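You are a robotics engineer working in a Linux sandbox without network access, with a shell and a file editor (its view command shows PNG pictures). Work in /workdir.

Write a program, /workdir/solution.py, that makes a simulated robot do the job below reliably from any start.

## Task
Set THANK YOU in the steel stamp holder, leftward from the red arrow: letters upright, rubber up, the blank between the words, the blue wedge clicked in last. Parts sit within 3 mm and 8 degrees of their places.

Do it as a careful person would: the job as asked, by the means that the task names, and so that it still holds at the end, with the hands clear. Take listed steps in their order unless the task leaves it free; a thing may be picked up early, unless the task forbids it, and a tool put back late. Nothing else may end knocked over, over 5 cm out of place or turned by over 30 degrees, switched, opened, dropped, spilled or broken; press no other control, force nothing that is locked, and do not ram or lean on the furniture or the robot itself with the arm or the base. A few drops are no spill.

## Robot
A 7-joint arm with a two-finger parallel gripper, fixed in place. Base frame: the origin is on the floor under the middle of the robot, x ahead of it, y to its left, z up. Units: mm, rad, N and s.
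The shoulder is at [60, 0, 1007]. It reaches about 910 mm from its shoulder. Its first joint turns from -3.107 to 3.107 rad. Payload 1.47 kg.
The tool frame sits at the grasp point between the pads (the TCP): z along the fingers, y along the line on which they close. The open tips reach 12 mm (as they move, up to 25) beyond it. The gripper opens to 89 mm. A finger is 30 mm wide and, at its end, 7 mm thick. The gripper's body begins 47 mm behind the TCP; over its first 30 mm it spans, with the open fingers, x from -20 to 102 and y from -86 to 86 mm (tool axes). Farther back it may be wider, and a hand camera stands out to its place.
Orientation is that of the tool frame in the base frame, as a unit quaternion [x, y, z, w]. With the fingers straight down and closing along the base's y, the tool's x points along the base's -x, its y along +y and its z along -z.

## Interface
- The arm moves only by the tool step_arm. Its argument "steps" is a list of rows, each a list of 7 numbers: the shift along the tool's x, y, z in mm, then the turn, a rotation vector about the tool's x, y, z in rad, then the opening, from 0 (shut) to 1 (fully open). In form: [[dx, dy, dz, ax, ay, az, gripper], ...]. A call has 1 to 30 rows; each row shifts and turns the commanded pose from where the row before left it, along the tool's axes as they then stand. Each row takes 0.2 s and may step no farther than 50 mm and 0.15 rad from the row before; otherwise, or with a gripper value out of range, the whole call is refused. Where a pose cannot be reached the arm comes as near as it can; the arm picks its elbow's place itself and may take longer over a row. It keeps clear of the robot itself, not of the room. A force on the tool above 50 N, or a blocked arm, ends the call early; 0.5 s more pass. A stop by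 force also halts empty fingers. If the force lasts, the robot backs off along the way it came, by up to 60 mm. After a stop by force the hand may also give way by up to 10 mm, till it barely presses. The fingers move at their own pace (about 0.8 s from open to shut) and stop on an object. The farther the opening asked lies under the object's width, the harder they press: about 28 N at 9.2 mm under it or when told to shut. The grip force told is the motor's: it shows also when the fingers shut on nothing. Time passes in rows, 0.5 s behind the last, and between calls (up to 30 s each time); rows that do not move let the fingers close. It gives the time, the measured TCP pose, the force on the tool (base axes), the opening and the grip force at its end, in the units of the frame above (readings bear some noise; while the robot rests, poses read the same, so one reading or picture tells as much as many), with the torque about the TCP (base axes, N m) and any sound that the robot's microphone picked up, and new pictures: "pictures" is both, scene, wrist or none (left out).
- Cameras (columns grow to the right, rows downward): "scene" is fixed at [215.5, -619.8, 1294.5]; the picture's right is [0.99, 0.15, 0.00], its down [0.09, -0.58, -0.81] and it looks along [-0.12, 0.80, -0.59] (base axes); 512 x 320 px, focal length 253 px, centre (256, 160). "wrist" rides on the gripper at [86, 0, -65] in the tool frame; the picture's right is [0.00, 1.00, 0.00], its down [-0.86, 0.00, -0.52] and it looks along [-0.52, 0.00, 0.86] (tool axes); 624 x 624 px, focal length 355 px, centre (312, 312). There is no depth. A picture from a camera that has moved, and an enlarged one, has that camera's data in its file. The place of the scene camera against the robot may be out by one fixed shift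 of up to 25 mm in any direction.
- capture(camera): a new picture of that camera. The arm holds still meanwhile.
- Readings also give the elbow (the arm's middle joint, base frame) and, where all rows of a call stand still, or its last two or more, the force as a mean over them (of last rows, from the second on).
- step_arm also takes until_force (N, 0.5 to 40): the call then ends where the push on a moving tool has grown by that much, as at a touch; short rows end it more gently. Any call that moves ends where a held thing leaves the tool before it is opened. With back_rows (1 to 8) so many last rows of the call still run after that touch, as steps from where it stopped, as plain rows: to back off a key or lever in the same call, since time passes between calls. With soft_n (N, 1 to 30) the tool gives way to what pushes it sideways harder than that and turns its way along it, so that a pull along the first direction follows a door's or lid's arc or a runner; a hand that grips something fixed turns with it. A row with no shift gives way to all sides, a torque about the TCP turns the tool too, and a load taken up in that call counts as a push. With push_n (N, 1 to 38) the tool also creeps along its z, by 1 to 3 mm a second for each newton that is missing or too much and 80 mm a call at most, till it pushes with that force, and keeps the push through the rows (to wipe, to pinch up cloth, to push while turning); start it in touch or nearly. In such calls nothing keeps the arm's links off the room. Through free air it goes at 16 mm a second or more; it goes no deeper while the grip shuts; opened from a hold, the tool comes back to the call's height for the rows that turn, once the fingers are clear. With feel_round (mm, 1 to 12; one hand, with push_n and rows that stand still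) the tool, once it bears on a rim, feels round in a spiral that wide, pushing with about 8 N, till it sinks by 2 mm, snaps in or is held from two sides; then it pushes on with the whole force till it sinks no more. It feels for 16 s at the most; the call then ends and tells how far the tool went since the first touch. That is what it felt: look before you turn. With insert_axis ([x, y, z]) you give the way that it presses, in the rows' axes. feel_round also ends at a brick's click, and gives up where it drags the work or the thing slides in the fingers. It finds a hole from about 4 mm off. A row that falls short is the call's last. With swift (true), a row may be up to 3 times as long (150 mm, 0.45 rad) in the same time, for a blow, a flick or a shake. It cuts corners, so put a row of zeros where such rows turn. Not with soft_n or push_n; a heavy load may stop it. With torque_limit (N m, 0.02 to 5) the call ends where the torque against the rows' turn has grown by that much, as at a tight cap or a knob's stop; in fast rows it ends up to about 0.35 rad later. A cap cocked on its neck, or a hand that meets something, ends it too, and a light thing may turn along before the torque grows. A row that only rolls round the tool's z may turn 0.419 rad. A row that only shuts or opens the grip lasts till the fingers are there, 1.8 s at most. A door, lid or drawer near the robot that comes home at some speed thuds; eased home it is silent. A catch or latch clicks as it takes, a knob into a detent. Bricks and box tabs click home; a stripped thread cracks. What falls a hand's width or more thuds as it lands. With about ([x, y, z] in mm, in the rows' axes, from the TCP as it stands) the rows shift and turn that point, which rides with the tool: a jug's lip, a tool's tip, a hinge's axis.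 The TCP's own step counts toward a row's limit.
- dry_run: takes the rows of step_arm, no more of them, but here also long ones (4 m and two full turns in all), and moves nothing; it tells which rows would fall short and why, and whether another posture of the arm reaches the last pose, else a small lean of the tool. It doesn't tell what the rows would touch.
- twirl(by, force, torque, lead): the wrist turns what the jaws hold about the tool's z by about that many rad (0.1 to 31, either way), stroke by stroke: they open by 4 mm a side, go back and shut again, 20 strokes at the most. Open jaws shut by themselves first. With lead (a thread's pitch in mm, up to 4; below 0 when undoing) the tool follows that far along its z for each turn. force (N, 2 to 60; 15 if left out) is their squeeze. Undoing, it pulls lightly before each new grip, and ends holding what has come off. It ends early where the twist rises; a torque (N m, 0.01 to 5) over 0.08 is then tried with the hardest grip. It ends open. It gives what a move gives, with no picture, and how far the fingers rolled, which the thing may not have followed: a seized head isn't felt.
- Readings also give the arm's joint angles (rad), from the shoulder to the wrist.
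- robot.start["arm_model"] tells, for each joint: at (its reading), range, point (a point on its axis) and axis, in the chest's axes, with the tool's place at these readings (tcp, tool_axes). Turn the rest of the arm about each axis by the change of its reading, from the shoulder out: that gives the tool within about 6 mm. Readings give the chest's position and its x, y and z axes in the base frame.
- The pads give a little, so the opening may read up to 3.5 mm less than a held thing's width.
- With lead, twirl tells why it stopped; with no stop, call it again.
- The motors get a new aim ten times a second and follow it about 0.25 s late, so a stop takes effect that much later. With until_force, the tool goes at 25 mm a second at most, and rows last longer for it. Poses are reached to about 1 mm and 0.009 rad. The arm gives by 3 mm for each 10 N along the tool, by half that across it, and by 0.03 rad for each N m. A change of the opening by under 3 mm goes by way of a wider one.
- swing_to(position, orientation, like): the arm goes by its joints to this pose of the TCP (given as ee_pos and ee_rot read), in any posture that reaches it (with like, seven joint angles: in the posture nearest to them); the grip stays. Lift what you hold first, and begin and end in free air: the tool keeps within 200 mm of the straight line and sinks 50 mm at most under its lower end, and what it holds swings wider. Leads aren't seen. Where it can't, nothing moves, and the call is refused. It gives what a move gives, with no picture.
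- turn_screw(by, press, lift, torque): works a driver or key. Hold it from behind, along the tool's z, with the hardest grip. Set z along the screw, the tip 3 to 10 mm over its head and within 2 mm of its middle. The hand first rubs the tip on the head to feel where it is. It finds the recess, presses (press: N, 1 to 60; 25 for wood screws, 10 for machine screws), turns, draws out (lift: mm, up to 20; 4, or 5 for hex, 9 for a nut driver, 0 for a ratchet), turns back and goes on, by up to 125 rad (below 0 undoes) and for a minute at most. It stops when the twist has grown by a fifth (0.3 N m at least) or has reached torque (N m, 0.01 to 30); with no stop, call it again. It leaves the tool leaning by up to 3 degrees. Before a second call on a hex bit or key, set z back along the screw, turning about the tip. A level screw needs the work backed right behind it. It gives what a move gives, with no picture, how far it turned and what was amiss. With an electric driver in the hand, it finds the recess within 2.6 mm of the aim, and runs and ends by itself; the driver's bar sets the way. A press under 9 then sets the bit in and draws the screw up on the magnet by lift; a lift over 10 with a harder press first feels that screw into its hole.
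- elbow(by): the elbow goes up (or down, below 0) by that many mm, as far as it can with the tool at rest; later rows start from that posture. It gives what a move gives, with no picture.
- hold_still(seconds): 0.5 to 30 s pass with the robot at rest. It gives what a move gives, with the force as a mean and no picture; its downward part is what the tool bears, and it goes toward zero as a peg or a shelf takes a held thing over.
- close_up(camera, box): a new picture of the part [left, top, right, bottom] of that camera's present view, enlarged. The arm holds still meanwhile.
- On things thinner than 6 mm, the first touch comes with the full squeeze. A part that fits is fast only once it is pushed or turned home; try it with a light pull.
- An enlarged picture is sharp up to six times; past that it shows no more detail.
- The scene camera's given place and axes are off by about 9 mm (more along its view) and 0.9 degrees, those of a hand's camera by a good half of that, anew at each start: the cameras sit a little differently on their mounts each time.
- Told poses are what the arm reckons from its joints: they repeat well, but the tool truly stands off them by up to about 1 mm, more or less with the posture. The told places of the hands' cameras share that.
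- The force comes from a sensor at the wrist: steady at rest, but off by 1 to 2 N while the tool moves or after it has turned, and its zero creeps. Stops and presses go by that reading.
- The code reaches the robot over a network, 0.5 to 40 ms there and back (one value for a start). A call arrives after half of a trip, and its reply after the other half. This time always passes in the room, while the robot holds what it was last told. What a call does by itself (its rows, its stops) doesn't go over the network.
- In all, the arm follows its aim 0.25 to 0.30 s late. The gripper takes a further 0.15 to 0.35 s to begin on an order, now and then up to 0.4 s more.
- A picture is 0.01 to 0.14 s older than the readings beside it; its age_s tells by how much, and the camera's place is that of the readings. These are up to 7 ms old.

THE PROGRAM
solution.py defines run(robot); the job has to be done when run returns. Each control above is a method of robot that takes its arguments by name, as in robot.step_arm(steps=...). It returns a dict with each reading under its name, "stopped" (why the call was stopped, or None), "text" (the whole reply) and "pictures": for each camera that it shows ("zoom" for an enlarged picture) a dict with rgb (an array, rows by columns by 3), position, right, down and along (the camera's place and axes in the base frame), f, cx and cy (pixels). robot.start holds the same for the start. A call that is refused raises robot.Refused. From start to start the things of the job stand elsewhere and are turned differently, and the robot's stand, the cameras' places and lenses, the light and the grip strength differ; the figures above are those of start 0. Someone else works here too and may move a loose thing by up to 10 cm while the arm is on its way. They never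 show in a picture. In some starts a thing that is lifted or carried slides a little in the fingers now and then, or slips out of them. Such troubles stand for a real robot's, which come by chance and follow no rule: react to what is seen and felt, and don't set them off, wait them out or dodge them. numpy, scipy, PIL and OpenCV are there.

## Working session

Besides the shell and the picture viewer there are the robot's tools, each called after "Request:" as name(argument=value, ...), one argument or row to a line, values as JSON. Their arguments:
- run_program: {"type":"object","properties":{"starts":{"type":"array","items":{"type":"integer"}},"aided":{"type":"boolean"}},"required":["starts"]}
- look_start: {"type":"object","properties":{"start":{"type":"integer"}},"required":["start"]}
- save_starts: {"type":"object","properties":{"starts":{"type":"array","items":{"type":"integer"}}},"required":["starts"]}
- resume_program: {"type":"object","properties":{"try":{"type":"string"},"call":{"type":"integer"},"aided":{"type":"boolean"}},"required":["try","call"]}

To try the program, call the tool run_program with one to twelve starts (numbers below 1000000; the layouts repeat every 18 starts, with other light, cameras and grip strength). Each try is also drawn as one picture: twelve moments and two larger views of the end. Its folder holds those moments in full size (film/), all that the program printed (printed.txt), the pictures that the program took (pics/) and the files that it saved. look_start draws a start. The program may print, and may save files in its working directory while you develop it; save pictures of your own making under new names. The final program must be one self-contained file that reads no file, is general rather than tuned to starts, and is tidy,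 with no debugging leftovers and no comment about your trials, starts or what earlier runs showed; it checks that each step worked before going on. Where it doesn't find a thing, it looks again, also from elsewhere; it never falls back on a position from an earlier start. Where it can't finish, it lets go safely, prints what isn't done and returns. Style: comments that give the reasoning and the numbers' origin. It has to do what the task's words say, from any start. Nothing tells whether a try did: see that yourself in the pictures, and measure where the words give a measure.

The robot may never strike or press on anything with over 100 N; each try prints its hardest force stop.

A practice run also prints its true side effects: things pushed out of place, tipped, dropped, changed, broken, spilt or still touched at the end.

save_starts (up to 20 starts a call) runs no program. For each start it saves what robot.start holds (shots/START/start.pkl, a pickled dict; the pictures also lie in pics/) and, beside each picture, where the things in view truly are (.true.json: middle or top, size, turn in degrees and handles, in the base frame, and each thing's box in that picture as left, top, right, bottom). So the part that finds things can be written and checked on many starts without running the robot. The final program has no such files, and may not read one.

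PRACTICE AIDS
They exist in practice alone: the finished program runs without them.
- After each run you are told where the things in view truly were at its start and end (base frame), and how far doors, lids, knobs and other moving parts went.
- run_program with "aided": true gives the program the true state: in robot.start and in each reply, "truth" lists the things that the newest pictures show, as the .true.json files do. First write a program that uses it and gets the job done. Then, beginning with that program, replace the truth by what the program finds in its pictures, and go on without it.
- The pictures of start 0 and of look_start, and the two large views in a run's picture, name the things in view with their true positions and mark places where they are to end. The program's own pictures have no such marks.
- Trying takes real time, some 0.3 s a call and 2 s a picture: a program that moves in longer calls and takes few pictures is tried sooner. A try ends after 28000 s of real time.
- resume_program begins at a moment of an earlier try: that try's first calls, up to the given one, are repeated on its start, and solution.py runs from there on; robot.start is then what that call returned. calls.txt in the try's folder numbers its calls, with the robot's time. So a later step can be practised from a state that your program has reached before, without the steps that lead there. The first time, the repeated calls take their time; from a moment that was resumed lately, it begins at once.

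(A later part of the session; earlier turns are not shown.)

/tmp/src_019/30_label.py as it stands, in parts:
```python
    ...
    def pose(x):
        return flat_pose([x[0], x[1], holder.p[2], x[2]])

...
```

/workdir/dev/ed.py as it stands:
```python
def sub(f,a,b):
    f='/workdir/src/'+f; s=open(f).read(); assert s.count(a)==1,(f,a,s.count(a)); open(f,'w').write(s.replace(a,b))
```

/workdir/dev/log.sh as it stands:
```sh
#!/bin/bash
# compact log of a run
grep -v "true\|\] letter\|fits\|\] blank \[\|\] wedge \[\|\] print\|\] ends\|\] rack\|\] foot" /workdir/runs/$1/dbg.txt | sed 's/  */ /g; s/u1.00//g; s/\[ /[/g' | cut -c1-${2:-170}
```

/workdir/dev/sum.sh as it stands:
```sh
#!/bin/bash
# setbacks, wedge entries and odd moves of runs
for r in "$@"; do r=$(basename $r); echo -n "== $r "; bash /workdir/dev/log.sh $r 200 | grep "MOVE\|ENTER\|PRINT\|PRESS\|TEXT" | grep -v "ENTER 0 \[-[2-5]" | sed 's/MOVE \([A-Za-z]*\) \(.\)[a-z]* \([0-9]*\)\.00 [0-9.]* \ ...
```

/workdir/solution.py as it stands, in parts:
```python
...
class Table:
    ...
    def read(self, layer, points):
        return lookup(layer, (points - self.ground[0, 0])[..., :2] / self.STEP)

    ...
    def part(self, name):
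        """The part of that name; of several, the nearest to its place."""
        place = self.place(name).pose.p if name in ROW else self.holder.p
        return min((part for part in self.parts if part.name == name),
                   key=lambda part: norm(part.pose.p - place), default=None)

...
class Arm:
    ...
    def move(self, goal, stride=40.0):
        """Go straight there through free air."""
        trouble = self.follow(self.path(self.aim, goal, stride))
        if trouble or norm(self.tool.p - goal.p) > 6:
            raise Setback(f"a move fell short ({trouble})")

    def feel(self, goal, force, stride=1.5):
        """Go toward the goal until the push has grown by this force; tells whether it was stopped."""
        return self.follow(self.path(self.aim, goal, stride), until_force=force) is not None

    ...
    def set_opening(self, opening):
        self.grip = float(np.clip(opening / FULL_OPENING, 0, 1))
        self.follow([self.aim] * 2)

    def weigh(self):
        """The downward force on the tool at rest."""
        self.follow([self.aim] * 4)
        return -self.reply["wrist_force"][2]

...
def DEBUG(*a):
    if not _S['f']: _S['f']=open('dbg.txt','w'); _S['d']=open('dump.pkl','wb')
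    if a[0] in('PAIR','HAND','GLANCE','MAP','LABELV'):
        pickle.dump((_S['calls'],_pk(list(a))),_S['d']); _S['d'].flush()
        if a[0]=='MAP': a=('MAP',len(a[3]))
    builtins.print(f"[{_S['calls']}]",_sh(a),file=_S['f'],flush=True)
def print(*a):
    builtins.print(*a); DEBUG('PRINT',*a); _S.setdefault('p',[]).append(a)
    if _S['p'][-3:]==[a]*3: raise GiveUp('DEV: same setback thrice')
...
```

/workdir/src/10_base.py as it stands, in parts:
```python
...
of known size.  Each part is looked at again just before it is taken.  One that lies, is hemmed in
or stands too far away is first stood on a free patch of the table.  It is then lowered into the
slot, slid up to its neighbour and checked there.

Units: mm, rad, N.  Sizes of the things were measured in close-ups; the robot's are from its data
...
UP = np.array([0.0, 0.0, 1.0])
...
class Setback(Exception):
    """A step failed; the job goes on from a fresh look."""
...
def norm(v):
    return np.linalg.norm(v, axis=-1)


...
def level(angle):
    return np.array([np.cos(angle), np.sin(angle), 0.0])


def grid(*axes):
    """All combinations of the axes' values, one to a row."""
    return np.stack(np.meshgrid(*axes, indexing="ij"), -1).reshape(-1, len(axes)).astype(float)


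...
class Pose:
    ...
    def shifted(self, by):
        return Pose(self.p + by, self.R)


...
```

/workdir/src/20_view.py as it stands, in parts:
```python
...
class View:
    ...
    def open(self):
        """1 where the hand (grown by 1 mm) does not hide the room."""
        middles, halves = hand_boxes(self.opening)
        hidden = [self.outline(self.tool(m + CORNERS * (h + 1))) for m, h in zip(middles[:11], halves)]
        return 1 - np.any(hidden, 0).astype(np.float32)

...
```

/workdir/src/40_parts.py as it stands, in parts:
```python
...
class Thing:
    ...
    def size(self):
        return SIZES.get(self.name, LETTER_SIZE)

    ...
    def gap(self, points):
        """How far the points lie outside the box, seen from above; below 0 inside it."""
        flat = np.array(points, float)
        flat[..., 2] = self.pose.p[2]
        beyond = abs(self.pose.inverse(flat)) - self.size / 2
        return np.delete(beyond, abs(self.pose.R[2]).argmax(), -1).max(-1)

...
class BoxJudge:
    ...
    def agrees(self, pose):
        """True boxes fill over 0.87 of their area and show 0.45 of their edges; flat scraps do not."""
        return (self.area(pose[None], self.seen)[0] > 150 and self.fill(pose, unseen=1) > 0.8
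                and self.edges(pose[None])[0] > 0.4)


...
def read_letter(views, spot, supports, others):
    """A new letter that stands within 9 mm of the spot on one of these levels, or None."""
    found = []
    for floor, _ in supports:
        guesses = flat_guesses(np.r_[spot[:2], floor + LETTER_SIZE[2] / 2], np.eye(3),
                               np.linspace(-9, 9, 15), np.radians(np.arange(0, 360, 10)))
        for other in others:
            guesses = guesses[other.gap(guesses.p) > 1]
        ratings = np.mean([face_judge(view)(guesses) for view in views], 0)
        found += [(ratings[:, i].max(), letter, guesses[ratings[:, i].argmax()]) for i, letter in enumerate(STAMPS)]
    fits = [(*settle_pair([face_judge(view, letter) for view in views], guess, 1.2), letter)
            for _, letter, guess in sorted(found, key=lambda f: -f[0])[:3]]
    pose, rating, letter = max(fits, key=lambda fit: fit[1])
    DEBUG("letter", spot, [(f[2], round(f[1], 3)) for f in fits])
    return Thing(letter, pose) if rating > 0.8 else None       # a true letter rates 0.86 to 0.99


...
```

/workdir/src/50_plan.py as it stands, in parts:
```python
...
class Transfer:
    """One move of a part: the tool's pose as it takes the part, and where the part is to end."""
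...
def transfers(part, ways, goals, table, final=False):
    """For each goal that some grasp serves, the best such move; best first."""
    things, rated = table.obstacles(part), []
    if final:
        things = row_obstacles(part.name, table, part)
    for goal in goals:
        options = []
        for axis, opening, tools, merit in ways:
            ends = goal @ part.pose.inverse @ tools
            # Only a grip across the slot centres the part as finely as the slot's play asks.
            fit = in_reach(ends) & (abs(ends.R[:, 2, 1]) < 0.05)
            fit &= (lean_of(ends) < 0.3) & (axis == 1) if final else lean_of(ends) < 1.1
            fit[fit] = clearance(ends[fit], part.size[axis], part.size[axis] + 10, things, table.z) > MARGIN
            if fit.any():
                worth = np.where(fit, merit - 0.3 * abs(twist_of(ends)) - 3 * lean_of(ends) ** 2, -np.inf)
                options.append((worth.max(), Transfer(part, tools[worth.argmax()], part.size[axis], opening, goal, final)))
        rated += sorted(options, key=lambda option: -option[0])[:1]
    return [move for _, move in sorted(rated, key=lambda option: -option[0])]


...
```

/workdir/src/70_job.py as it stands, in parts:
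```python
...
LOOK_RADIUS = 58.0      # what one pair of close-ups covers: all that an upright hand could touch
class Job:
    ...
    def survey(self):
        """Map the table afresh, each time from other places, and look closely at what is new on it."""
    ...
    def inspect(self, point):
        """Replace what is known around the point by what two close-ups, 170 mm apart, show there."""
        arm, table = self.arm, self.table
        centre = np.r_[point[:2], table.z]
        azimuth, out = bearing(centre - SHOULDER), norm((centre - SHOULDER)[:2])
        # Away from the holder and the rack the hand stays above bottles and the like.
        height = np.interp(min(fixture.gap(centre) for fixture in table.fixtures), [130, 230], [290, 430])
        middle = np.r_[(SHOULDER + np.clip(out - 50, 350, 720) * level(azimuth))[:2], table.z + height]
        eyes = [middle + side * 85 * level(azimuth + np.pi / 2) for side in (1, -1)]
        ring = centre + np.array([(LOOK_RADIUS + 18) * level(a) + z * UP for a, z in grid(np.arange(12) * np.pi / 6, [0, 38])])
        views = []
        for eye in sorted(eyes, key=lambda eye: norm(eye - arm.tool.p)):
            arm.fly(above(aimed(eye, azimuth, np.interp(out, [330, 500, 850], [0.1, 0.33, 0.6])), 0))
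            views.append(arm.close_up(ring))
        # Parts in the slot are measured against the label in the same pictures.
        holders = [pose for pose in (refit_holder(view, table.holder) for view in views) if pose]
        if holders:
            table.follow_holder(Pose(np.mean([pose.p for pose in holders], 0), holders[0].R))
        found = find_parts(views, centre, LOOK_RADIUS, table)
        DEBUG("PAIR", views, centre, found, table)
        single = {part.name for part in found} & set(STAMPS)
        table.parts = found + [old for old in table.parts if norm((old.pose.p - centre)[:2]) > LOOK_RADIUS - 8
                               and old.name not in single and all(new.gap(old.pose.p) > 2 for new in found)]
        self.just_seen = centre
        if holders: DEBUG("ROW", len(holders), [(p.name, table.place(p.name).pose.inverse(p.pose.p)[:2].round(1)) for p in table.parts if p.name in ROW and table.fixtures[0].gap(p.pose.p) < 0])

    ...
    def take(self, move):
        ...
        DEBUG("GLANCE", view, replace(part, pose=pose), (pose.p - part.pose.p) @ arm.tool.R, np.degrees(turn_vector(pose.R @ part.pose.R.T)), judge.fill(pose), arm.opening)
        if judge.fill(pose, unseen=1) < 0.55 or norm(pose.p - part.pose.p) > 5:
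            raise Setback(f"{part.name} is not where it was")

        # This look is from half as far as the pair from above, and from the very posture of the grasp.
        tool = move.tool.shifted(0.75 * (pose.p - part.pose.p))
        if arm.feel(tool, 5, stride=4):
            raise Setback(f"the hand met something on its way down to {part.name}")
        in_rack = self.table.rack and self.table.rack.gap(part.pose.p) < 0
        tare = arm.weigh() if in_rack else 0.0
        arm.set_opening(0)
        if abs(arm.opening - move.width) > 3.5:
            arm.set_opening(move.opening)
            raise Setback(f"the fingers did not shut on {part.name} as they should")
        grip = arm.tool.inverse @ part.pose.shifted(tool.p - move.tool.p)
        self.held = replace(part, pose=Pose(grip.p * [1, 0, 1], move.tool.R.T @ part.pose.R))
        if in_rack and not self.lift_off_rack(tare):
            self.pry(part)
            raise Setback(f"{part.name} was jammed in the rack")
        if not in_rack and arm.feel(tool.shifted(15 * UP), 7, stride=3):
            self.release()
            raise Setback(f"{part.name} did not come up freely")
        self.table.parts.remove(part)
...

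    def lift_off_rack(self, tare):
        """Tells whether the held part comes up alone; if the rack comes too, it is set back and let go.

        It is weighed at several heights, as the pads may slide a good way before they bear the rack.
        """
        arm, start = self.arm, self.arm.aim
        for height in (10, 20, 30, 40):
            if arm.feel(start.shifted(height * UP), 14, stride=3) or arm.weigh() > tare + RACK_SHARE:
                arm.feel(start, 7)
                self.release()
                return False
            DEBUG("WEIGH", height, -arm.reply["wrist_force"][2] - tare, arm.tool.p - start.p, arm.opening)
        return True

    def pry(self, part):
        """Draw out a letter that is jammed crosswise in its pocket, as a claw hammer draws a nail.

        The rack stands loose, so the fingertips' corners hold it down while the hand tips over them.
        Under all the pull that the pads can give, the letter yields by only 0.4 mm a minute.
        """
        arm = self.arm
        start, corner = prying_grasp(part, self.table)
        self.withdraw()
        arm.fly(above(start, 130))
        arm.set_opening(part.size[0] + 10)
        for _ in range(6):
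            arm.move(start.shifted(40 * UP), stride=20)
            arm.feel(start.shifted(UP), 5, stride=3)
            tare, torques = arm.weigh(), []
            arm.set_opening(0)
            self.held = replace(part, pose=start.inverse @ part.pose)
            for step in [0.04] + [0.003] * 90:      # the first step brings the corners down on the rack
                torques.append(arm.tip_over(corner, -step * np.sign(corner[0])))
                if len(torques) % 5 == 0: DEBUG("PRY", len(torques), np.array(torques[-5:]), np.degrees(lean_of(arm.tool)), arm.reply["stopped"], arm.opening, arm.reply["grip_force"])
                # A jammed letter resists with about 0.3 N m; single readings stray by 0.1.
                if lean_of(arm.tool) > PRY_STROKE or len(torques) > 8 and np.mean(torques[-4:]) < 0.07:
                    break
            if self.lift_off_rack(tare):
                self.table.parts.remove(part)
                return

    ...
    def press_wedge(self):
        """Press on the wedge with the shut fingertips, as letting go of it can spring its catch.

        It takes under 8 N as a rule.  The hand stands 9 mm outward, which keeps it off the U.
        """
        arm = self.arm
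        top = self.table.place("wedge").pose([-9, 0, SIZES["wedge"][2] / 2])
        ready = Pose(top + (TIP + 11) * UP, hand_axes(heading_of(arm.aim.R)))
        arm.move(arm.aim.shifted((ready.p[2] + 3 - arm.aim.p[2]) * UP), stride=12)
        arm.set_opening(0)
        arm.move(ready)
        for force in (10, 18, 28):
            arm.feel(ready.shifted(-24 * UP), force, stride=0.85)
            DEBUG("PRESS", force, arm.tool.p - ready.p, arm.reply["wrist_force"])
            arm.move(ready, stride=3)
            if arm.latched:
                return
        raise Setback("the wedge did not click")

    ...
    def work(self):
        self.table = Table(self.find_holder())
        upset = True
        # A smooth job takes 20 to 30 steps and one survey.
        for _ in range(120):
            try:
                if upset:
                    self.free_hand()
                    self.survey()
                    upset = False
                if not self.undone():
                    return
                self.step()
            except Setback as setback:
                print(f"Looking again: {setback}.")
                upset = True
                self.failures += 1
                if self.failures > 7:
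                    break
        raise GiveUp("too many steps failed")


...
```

```bash
cd /workdir; bash dev/sum.sh runs/035* | cut -c1-600
```

```text
== 035_start36 |T |H |A |N |K E -0.5 [-3.5 -0.9 -0.3] 1 |blank E -0.5 [-3.5 1.6 11.9] 1 E 0.5 [-4.3 -0.8 0.0] 1 |Y |O E -0.5 [-4. -0.7 -0.0] 1 |U E -0.5 [-3.8 -0.8 0.3] 1 |wedge E 0 [0.7 -0.3 11.4] 1 E -0.5 [0.6 -0.1 11.4] 1 E 0.5 [0.9 0.6 11.5] 1 snap E -1 [0.3 -1.3 -0.4] 1 PRESS 10 [-0.0 0.1 -10.8] 0.3 0.1 0.6 THANK YOU is set and the wedge has clicked i 
== 035_start37 |T |H |A |N |K |blank |Y |O |U |wedge E 0 [-0.2 0.1 12.2] 1 snap E -0.5 [0.2 -0.2 0.7] 1 PRESS 10 [0.0 -0.2 -10.8 ] 0.2 -0.2 0.5 THANK YOU is set and the wedge has clicked i 
== 035_start38 |T |H |A |N |K |blank |Y |O |U |wedge E 0 [1.5 -0.5 11.4] 1 snap E -0.5 [1.0 -0.2 -0.0] 1 PRESS 10 [-0.2 -0.1 -11.1] 0.0 0.1 0.2 THANK YOU is set and the wedge has clicked i 
== 035_start39 |T |block F34p-0 |block F22p62 |H |A |N |K |blank T22p14 |Y |O F18p14 !!: a move fell short (stopped in |O !!: a move fell short (stopped in |O |U |wedge snap E 0 [0.6 -0.1 0.6] 1 PRESS 10 [0.2 0.1 -11.4] -0.3 0.0 0.5 THANK YOU is set and the wedge has clicked i 
== 035_start40 |T F22p-28 !!: T is not where it was. |T F22p40 |T |H !!: H sits too badly in the hand  |H |A E -0.5 [-3.6 -0.0 13.6] -1 E 0.5 [-4.6 0.3 13.6] -1 E -1 [-3.7 -1. 13.6] -1 E 1 [-4.1 0.6 13.5] -1 E -0.2 [-4.2 -0.3 13.4] -1 E 0.2 [-4.1 0.1 13.7] -1 E -0.7 [-3.9 -0.6 13.4] -1 E 0.7 [-4.1 0.9 13.5] -1 E -1.5 [-4.2 -1.3 13.4] -1 E 1.5 [-4.0 0.6 1.8] -1 |N |K !!: K sits too badly in the hand  |K |blank F18p14 |blank |Y E -0.5 [-3.6 -0.8 1.7] 1 |O |U |wedge snap E 0 [-0.6 0.2 0.5] -1 PRESS 10 [-0.1 -0.0 -9.6] 0.0 -0.2 0.4 THANK YOU is set and the wedge has clicked i 
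== 035_start41 |T |H |A |N |K |blank E -0.5 [-3.3 -1.0 0.1 ] 1 |Y |O |U |wedge E 0 [0.5 -0.1 11.8] 1 snap E -0.5 [-0.0 -1.3 0.1] 1 PRESS 10 [0.6 0.1 -10.8] 0.4 0.3 1.0 THANK YOU is set and the wedge has clicked i 
== 035_start42 |T |H |A |N T22p14 |K T22p-14 |blank |Y |O |U |wedge F22p-28 |wedge F22p62 |wedge E 0 [0.9 0.8 12.0] 1 E -0.5 [0.5 -0.9 12.1] 1 snap E 0.5 [0.3 0.0 0.4] 1 PRESS 10 [0.1 -0.3 -10.9] -0.2 -0.3 0.8 THANK YOU is set and the wedge has clicked i 
== 035_start43 |T |block F22p-28 |H |A |N |K |blank |Y |O |U |wedge snap E 0 [0.0 -0.0 0.2] 1 PRESS 10 [0.1 0.0 -11.3] 0.1 -0.6 0.2 THANK YOU is set and the wedge has clicked i 
== 035_start44 |block F22p50 |T |H |A |N !!: N is not where it was. |N T22p14 |K !!: K sits too badly in the hand  |K |blank |Y !!: Y was jammed in the rack. |Y |O |U |wedge F14p14 |wedge snap E 0 [1.4 -0.2 -0.2] 1 PRESS 10 [-0.0 0.5 -10.9] -0.1 -0.5 0.8 THANK YOU is set and the wedge has clicked i 
== 035_start45 |T !!: T is not where it was. |T |H |A |N |K T22p-14 |blank |Y |O |U |wedge snap E 0 [0.9 0.0 -0.1] 1 PRESS 10 [-0.1 0.3 -11.1] -0.4 -0.4 0.8 THANK YOU is set and the wedge has clicked i 
```

```bash
cd /workdir && for s in 40 44 45; do echo == $s; grep -B4 "not where it was" runs/035_start$s/dbg.txt | cut -c1-150; done; for s in 40 44; do echo == $s; grep -B5 "sits too badly" runs/035_start$s/dbg.txt | grep -v fits | cut -c1-150; done; echo; grep "MOVE A\|HAND  A\|GLANCE  A\|letter a \|LABEL\|stamp holder" runs/035_start40/dbg.txt | head -36 | cut -c1-130
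```

```text
== 40
[113] PAIR   [845.44  11.49 758.53] T[845.2  10.  775.5]y-37u1.00 
[113] MOVE T False 22.00 34.00 -28.00 [ 0.71  0.   26.53] [227.56 474.99 775.53]
[115]    true letter t block 872.00 -53.00 777.00 -37.00 0
[116] GLANCE  T[838.9   4.7 775.5]y-37u1.00 [ 1.63 -8.03 -0.88] [0.  0.  0.4] 0.00 33.60
[116] PRINT Looking again: T is not where it was.
== 44
[179] PAIR   [749.39 -19.16 759.22] N[749.3 -19.4 776.2]y-40u1.00 
[179] MOVE N True 22.00 34.00 0.00 [ 9.  -0.  25.2] [509.81 331.7  782.22]
[181]    true letter n block 812.00 -57.00 777.00 139.00 0
[182] GLANCE  N[747.7 -17.4 776.2]y-44u1.00 [-2.55 -0.4  -0.  ] [ 0.    0.   -4.35] 0.00 34.00
[182] PRINT Looking again: N is not where it was.
== 45
[67] PAIR   [440.17 233.72 759.41] T[439.8 234.5 776.4]y-56u1.00 
[67] MOVE T True 22.00 34.00 0.00 [-9.   0.  25.2] [512.5  400.91 782.41]
[69]    true letter t block 475.00 193.00 777.00 -57.00 0
[70] GLANCE  T[442.4 236.3 776.4]y-56u1.00 [ 0.   -3.23 -0.01] [ 0.    0.   -0.34] 0.00 34.00
[70] PRINT Looking again: T is not where it was.
== 40
[238] LABEL [-0.24 -1.2   0.  ] -45.97
[239]    true letter h block 496.00 307.00 850.00 134.00 0
[239] HAND  H[495.6 307.3 848.1]y-46u1.00 [-1.58 -0.81  0.28] 2.24 22.00
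[239] ROOM [-0.]
[239] PRINT Looking again: H sits too badly in the hand to go into the slot.
--
[403]    true letter k block 479.00 322.00 850.00 -46.00 0
[404] LABEL [-1.59 -1.58  0.  ] -46.68
[405] HAND  K[479.4 322.5 848.1]y-47u1.00 [-1.86 -0.62 -0.21] 1.83 22.00
[405] ROOM [-0.]
[405] PRINT Looking again: K sits too badly in the hand to go into the slot.
== 44
[255]    true letter k block 444.00 357.00 846.00 -45.00 0
[256] LABEL [0.13 0.07 0.  ] -45.02
[257] HAND  K[444.1 356.6 845.2]y-45u1.00 [-1.47  0.14 -0.38] 1.57 22.10
[257] ROOM [-0.]
[257] PRINT Looking again: K sits too badly in the hand to go into the slot.

[1]    true letter a block 748.00 -117.00 777.00 -148.00 0
[3]    true steel stamp holder 523.00 311.00 769.00 -45.00 0
[202] LABEL [-1.09 -0.32  0.  ] -45.62
[238] LABEL [-0.24 -1.2   0.  ] -45.97
[292] LABEL [-0.65 -0.03  0.  ] -46.00
[311] MOVE A True 22.00 34.00 0.00 [ 9.   0.  25.2] [559.21 282.42 781.53]
[314] GLANCE  A[ 747.3 -116.8  775.5]y-149u1.00 [ 0.49  1.23 -0.  ] [0.   0.   0.18] 0.97 33.60
[316]    true letter a block 747.00 -116.00 777.00 -149.00 0
[317]    true letter a block 748.00 -116.00 792.00 -149.00 0
[318]    true letter a block 748.00 -116.00 839.00 -149.00 0
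[320]    true letter a block 497.00 306.00 850.00 -46.00 0
[323]    true letter a block 506.00 300.00 955.00 34.00 11
[326]    true letter a block 495.00 305.00 848.00 -46.00 1
[327] LABEL [-0.   -1.12  0.  ] -46.59
[328]    true letter a block 495.00 306.00 848.00 -46.00 1
[328] HAND  A[495.8 305.6 848.1]y-46u1.00 [-0.53 -0.84 -0.3 ] 0.30 22.00
[329]    true letter a block 554.00 284.00 827.00 -46.00 1
[330]    true letter a block 554.00 284.00 801.00 -46.00 1
[331]    true letter a block 554.00 284.00 798.00 -47.00 1
[332]    true letter a block 554.00 284.00 795.00 -47.00 1
[333]    true letter a block 552.00 283.00 797.00 -47.00 2
[334]    true letter a block 554.00 284.00 795.00 -47.00 1
[335]    true letter a block 553.00 284.00 797.00 -47.00 2
[336]    true letter a block 553.00 285.00 795.00 -47.00 1
[337]    true letter a block 552.00 283.00 797.00 -47.00 2
[338]    true letter a block 553.00 283.00 795.00 -47.00 2
[339]    true letter a block 553.00 284.00 797.00 -47.00 2
[340]    true letter a block 554.00 284.00 795.00 -47.00 1
[341]    true letter a block 553.00 283.00 797.00 -47.00 1
[342]    true letter a block 553.00 284.00 795.00 -47.00 1
[343]    true letter a block 553.00 284.00 797.00 -47.00 2
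[344]    true letter a block 554.00 284.00 795.00 -47.00 2
[345]    true letter a block 553.00 283.00 797.00 -47.00 2
[346]    true letter a block 553.00 284.00 795.00 -47.00 1
[347]    true letter a block 553.00 284.00 797.00 -47.00 1
[348]    true letter a block 554.00 285.00 795.00 -47.00 1
```

```bash
cd /workdir && cat > dev/final.sh <<'EOF'
cat src/*.py | grep -v 'DEBUG(' > solution.py
python3 - <<'PY'
import ast,re,collections
s=open('solution.py').read(); t=ast.parse(s)
words=collections.Counter(re.findall(r'[A-Za-z_]\w*',ast.unparse(t)))
for n in ast.walk(t):
    if isinstance(n,(ast.FunctionDef,ast.ClassDef)) and words[n.name]<2 and not n.name.startswith('__'): print('unused def',n.name)
    if isinstance(n,ast.alias) and words[(n.asname or n.name)]<2: print('unused import',n.name)
    if isinstance(n,ast.Attribute) and isinstance(n.ctx,ast.Store) and not any(isinstance(m,ast.Attribute) and m.attr==n.attr and isinstance(m.ctx,ast.Load) for m in ast.walk(t)): print('unused attr',n.attr)
for f in [t]+[n for n in ast.walk(t) if isinstance(n,ast.FunctionDef)]:
    st={n.id for n in ast.walk(f) if isinstance(n,ast.Name) and isinstance(n.ctx,ast.Store)}|({a.arg for a in f.args.args} if f is not t else set())
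    ld={n.id for n in ast.walk(f) if isinstance(n,ast.Name) and isinstance(n.ctx,ast.Load)}
    if st-ld-{'_','self'}: print('unused var',getattr(f,'name','module'),st-ld-{'_','self'})
print(len(s.splitlines()),'lines; over 120:',[i+1 for i,l in enumerate(s.splitlines()) if len(l)>120])
PY
EOF
bash dev/final.sh; cat src/20_view.py src/30_label.py
```

```text
unused def run
unused var module {'R', 'STEP'}
1684 lines; over 120: [1009, 1344]
# ---------------------------------------------------------------------------------- pictures
class View:
    """A wrist picture.  `mount` is where the camera truly sits, seen from its told place."""

    def __init__(self, picture, tool, opening, mount, white=None):
        self.rgb = np.asarray(picture["rgb"], np.float32)
        self.f = float(picture["f"])
        self.middle = np.array([picture["cx"], picture["cy"]]) - 0.5
        axes = np.column_stack([picture[k] for k in ("right", "down", "along")])
        self.told = Pose(np.array(picture["position"], float), turn(turn_vector(axes)))
        self.eye = self.told @ mount
        self.tool, self.opening, self.white = tool, opening, white

    def pixels(self, points, eye=None):
        eye = self.eye if eye is None else eye
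        local = (points - eye.p) @ eye.R
        return self.f * local[..., :2] / np.maximum(local[..., 2:], 1.0) + self.middle

    def point(self, pixels, z):
        """Where the pixels' rays meet the level z."""
        flat = (np.asarray(pixels, float) - self.middle) / self.f
        rays = np.concatenate([flat, np.ones_like(flat[..., :1])], -1) @ self.eye.R.T
        return self.eye.p + rays * ((z - self.eye.p[2]) / np.minimum(rays[..., 2], -1e-3))[..., None]

    def scale(self, point):
        """Pixels to a mm there."""
        return self.f / max((point - self.eye.p) @ self.eye.R[:, 2], 1.0)

    def sample(self, image, points):
        return lookup(image, self.pixels(points))

    def outline(self, points):
        """Mask of the points' convex hull."""
        mask = np.zeros(self.rgb.shape[:2], np.uint8)
        pixels = np.clip(self.pixels(points), -2e4, 2e4)
        cv2.fillConvexPoly(mask, cv2.convexHull(np.round(pixels).astype(np.int32)), 1)
        return mask > 0

    @cached_property
    def open(self):
        """1 where the hand (grown by 1 mm) does not hide the room."""
        middles, halves = hand_boxes(self.opening)
        hidden = [self.outline(self.tool(m + CORNERS * (h + 1))) for m, h in zip(middles[:11], halves)]
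        return 1 - np.any(hidden, 0).astype(np.float32)

    @cached_property
    def tint(self):
        """Log of red to green and of green to blue: free of exposure and shade, 0 on the table."""
        light = np.log(blur(self.rgb, 1.2) / self.white + 4).astype(np.float32)
        tint = light[..., :2] - light[..., 1:]
        table = (norm(tint) < 0.08) & (self.rgb[..., 1] > 70)   # the lamps' mix changes along it
        return tint - np.median(tint[table], 0) if table.mean() > 0.05 else tint

    @cached_property
    def colours(self):
        """How surely, 0 to 1, each pixel shows a material.

        Measured tints: wood (0.13, 0.28) but as far as (0.2, 0.22) in the hand's shade, rack
        (0.25, 0.28), rubber (0.22 to 0.33, 0.1), red arrow (1, 0.15), wedge (-0.5, -0.6) or a quarter
        of that where its gloss mirrors the table.
        """
        a, b = self.tint[..., 0], self.tint[..., 1]
        yellowish, reddish = ramp(b - 1.5 * a, -0.03, 0.03), ramp(a - 1.4 * b, -0.03, 0.03)
        warm = ramp(b, 0.11, 0.19) * ramp(b, 0.54, 0.44) * (1 - reddish)
        return {"plain": ramp(norm(self.tint), 0.13, 0.08),
                "wood": warm * yellowish,
                "shaded wood": warm * (0.75 + 0.25 * yellowish),
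                "rack": ramp(a, 0.13, 0.2) * (1 - yellowish) * (1 - reddish),
                "rubber": ramp(a, 0.08, 0.16) * ramp(a, 0.7, 0.55) * reddish,
                "blue": ramp(a + b, -0.12, -0.26) * ramp(0.4 * a - b, -0.03, 0.03)}

    @cached_property
    def smooth(self):
        """True away from lines and edges; grain and soft shadows stay under the limit."""
        light = np.log(self.rgb.mean(-1) + 6)
        return abs(blur(light, 1.0) - blur(light, 2.5)) < 0.035


def ramp(x, zero, one):
    return np.clip((x - zero) / (one - zero), 0, 1)


def lookup(image, pixels):
    """The picture's values at any array of pixels; 0 outside it."""
    flat = pixels.reshape(-1, 2).astype(np.float32)
    padded = np.pad(flat, ((0, -len(flat) % 1024), (0, 0)))      # remap takes sides under 32767
    values = cv2.remap(image, padded.reshape(-1, 1024, 2), None, cv2.INTER_LINEAR)
    return values.reshape(-1, *image.shape[2:])[:len(flat)].reshape(pixels.shape[:-1] + image.shape[2:])


def stroke_distance(points, letter, corner, size):
    """How far points lie from the strokes of a letter drawn in the given box."""
    nearest = np.full(points.shape[:-1], np.inf)
    for stroke in STROKES[letter]:
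        stroke = np.array(stroke) * size + corner
        for a, b in zip(stroke, stroke[1:]):
            share = np.clip((points - a) @ (b - a) / ((b - a) @ (b - a) + 1e-9), 0, 1)
            nearest = np.minimum(nearest, norm(points - a - share[..., None] * (b - a)))
    return nearest


# ---------------------------------------------------------------------------------- the holder
LABEL_SCALE = 6         # px to a mm in the label's pattern, which spans 180 by 15 mm
LABEL_POINTS = sheet(np.arange(-540, 541) / LABEL_SCALE, LABEL_Y + np.arange(-45, 46) / LABEL_SCALE, RIM)
# Stretches of the label with marks that fix a place both along it and across it.
LABEL_PATCHES = [(-88.5, -75), (-75, -60), (-39, -22), (8, 21), (20, 35), (33, 50), (47, 61), (58, 72), (72, 88)]


@lru_cache(None)
def label_ink():
    """The label's print, 0 to 1, at LABEL_POINTS."""
    points = LABEL_POINTS[..., :2] - [0, LABEL_Y]
    x, y = points[..., 0], points[..., 1]
    # Depth inside the red arrow, the black arrow's head and its shaft.
    depths = [np.minimum(y + 6.05, 0.43 * (7.3 - y) - 0.9 * abs(x - 79.5)),
              np.minimum(-27.65 - x, 0.53 * (x + 35.85) - 0.85 * abs(y - 0.05)),
              np.minimum(1 - abs(y - 0.05), 23.05 - abs(x + 7))]
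    lefts = [-87.35, -80.85, -76.65, -72.05, -66.85, 22.45, 26.65, 28.55, 33.35, 37.75,
             44.25, 48.55, 52.75, 56.85, 61.55, 66.15]
    widths = [6.0, 3.6, 4.0, 4.3, 3.6, 3.6, 1.1, 4.4, 4.2, 4.1, 3.6, 3.8, 4.1, 4.1, 3.9, 4.4]
    for letter, left, width in zip("WEDGEFIRSTLETTER", lefts, widths):
        foot, height = (-2.15, 4.5) if left < 0 else (-2.35, 4.75)
        depths.append(0.47 - stroke_distance(points, letter, (left + 0.45, foot + 0.4),
                                             (width - 0.9, height - 0.8)))
    return np.clip(np.max(depths, 0) * LABEL_SCALE + 0.5, 0, 1).astype(np.float32)


def find_label(view, table_heights):
    """The holder's rough pose from one picture, or None: the label is tried around every red spot."""
    soft = blur(view.rgb, 1.5) + 12
    red = blur(np.log(soft[..., 0] / soft[..., 1:].max(-1)), 1.5)
    count, spots, stats, middles = cv2.connectedComponentsWithStats((red > np.median(red) + 0.4).astype(np.uint8))
    arrows = sorted((i for i in range(1, count) if stats[i, 4] > 5), key=lambda i: -red[spots == i].max())
    arrow = np.array([79.5, LABEL_Y - 1.6, RIM])
    dark = -np.log(view.rgb[..., 1] + 12)
    dark[view.open == 0] = np.percentile(dark, 40)      # a black finger must not count as print
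    best, best_match = None, 0.72       # the label itself matches by over 0.85, clutter by under 0.6
    for pixel in middles[arrows[:12]]:
        scale = view.scale(view.point(pixel, np.median(table_heights) + RIM))
        image = blur(dark, max(1.2 * scale, 0.5))
        ink = blur(label_ink(), 1.4 * LABEL_SCALE)

        def holders(x):
            axes = spin(x[..., 3])
            return Pose(view.point(x[..., :2], x[..., 2] + RIM) - axes @ arrow, axes)

        def match(x, rows=slice(9, None, 12), columns=slice(12, -12, 9)):
            points = holders(x)(LABEL_POINTS[rows, columns].reshape(-1, 3))
            return correlation(view.sample(image, points), ink[rows, columns].ravel())

        guesses = grid([pixel[0]], [pixel[1]], table_heights, np.radians(np.arange(0, 360, 1.0)))
        guess = guesses[match(guesses, slice(12, None, 33), slice(18, -12, 30)).argmax()]
        guess, value = climb(match, guess, [scale, scale, 6, 0.012])
        if value > best_match:
            best, best_match = holders(guess), value
        if best_match > 0.85:
            break
    return best


def label_marks(view, holder):
    """Pairs (point of the holder, its pixel) for the label's patches found within 4 mm."""
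    pad = 4 * LABEL_SCALE
    xs = np.arange(-540 - pad, 541 + pad) / LABEL_SCALE
    points = holder(sheet(xs, LABEL_Y + np.arange(-45 - pad, 46 + pad) / LABEL_SCALE, RIM))
    image, seen = -view.sample(view.rgb[..., 1], points), view.sample(view.open, points)
    ink = blur(label_ink(), 1.3)
    marks = []
    for left, right in LABEL_PATCHES:
        a, b = (round((x + 90) * LABEL_SCALE) for x in (left, right))
        if seen[pad:-pad, a + pad:b + pad].min() < 0.99:
            continue
        match = cv2.matchTemplate(image[:, a:b + 2 * pad], ink[:, a:b], cv2.TM_CCOEFF_NORMED)
        _, top, _, (i, j) = cv2.minMaxLoc(match)
        if top > 0.7 and 0 < i < 2 * pad and 0 < j < 2 * pad:
            shift = np.array([i + vertex(match[j, i - 1:i + 2]) - pad, j + vertex(match[j - 1:j + 2, i]) - pad, 0])
            mark = np.array([(left + right) / 2, LABEL_Y, RIM])
            marks.append((mark, view.pixels(holder(mark + shift / LABEL_SCALE))))
    return marks


def vertex(three):
    """Where the parabola through three values peaks, counted from the middle one."""
    return 0.5 * (three[0] - three[2]) / (three[0] - 2 * three[1] + three[2] - 1e-9)


def mark_errors(view, marks, holder, eye):
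    """How far, in mm on the label, the marks lie from where a camera there would see them."""
    points, pixels = (np.array(column) for column in zip(*marks))
    return ((view.pixels(holder(points), eye) - pixels) / view.scale(holder.p)).ravel()


def calibrate(sightings, holder):
    """The camera's mount, the holder's pose and the error left, from (view, marks) of many sides.

    Marks are good to 0.06 mm; the tool stands some 0.3 mm off each told pose in a way of its own;
    the mount is off by some 8 mm and 0.01 rad.
    """
    def mount_of(x):
        return Pose(x[4:7], turn(x[7:10]))

    def errors(x):
        return np.concatenate([mark_errors(view, marks, flat_pose(x[:4]), view.told.shifted(slack) @ mount_of(x))
                               for (view, marks), slack in zip(sightings, x[10:].reshape(-1, 3))])

    start = np.r_[holder.p, bearing(holder.R[:, 0]), np.zeros(6 + 3 * len(sightings))]
    x = least_squares(lambda x: np.r_[errors(x) / 0.06, x[4:7] / 8, x[7:10] / 0.01, x[10:] / 0.3],
                      start, x_scale="jac").x
    return mount_of(x), flat_pose(x[:4]), max(errors(x).std(), x[10:].std())


def refit_holder(view, holder):
    """The holder's place and turn on the table from one calibrated picture, or None."""
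    marks = label_marks(view, holder)
    if len(marks) < 3 or np.ptp([mark[0] for mark, _ in marks]) < 35:
        return None

    def pose(x):
        return flat_pose([x[0], x[1], holder.p[2], x[2]])

    fit = least_squares(lambda x: mark_errors(view, marks, pose(x), view.eye),
                        [*holder.p[:2], bearing(holder.R[:, 0])], x_scale="jac")
    return pose(fit.x) if abs(fit.fun).max() < 0.8 else None
```

```bash
cd /workdir && python3 - <<'EOF'
exec(open('dev/ed.py').read())
sub('70_job.py','''        in_rack = self.table.rack and self.table.rack.gap(part.pose.p) < 0
        tare = arm.weigh() if in_rack else 0.0
        arm.set_opening(0)
        if abs(arm.opening - move.width) > 3.5:
            arm.set_opening(move.opening)
            raise Setback(f"the fingers did not shut on {part.name} as they should")
''','''        in_rack = self.table.rack and self.table.rack.gap(part.pose.p) < 0
        tare = arm.weigh() if in_rack else 0.0
        self.shut_on(part, move.width)
''')
sub('70_job.py','''    def lift_off_rack(self, tare):''','''    def shut_on(self, part, width):
        """Shut the fingers; they must stop at this width, within the 3.5 mm that the pads give."""
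        arm, before = self.arm, self.arm.opening
        arm.set_opening(0)
        if abs(arm.opening - width) > 3.5:
            arm.set_opening(before)
            raise Setback(f"the fingers did not shut on {part.name} as they should")

    def lift_off_rack(self, tare):''')
sub('70_job.py','''            arm.feel(start.shifted(UP), 5, stride=3)
            tare, torques = arm.weigh(), []
            arm.set_opening(0)
''','''            if arm.feel(start.shifted(UP), 5, stride=3) and norm(arm.tool.p - start.p) > 5:
                raise Setback(f"the hand met something on its way down to {part.name}")
            tare, torques = arm.weigh(), []
            self.shut_on(part, part.size[0])
''')
sub('70_job.py','''            except Setback as setback:
                print(''','''            except (Setback, self.arm.robot.Refused) as setback:
                print(''')
sub('70_job.py','''        # A smooth job takes 20 to 30 steps and one survey.
''','''        # Each of the ten parts needs a look and a move, or three of each if it is down; this allows twice that.
''')
sub('70_job.py','''        It takes under 8 N as a rule.  The hand stands 9 mm outward, which keeps it off the U.
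''','''        The press is light at first.  The hand stands 9 mm outward, which keeps it off the U.
''')
sub('70_job.py','''        ring = centre + np.array([(LOOK_RADIUS + 18) * level(a) + z * UP for a, z in grid(np.arange(12) * np.pi / 6, [0, 38])])
''','''        ring = centre + np.array([(LOOK_RADIUS + 18) * level(angle) + z * UP
                                  for angle, z in grid(np.arange(12) * np.pi / 6, [0, 38])])
''')
sub('50_plan.py','''                options.append((worth.max(), Transfer(part, tools[worth.argmax()], part.size[axis], opening, goal, final)))
''','''                tool = tools[worth.argmax()]
                options.append((worth.max(), Transfer(part, tool, part.size[axis], opening, goal, final)))
''')
sub('10_base.py','''or stands too far away is first stood on a free patch of the table.  It is then lowered into the
slot, slid up to its neighbour and checked there.
''','''or stands too far away is first stood on a free patch of the table, as is one that has to be pried
out of the rack.  It is then lowered into the slot, slid up to its neighbour and checked there.
''')
sub('40_parts.py','''# a true letter rates 0.86 to 0.99''','''# the right strokes correlate by about 0.9''')
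sub('40_parts.py','''"""True boxes fill over 0.87 of their area and show 0.45 of their edges; flat scraps do not."""''',
'''"""A real box fills nearly all its area and shows about half its edges or more; a flat scrap does not."""''')
sub('30_label.py','''# the label itself matches by over 0.85, clutter by under 0.6''','''# midway between a true match (0.85 and up) and a chance one''')
EOF
bash dev/final.sh; grep -n "#" solution.py | sed 's/^\([0-9]*\):.*#/\1 #/' | grep -v -- "-----" | cut -c1-140 | grep -i "trial\|start\|run\|try\|tries\|rule\|seen\|felt\|measur"; tail -c 300 solution.py; grep -c "truth\|open(\|pickle" solution.py; python3 -c "import solution"
```

```text
unused def run
unused var module {'R', 'STEP'}
1692 lines; over 120: []
74 # fingertips beyond the TCP at openings up to 45 (felt on the table)
574 # A rounded edge is seen where the ray grazes it.
617 # The slight pull toward the start only decides where the picture does not.
1351 # Parts in the slot are measured against the label in the same pictures.
bot):
    job = Job(robot)
    try:
        job.work()
        print("THANK YOU is set and the wedge has clicked in.")
    except (GiveUp, Setback, robot.Refused) as reason:
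        if job.table:
            job.let_go()
        print(f"Not finished: {reason}.  Not set: {', '.join(job.undone())}.")
1
```

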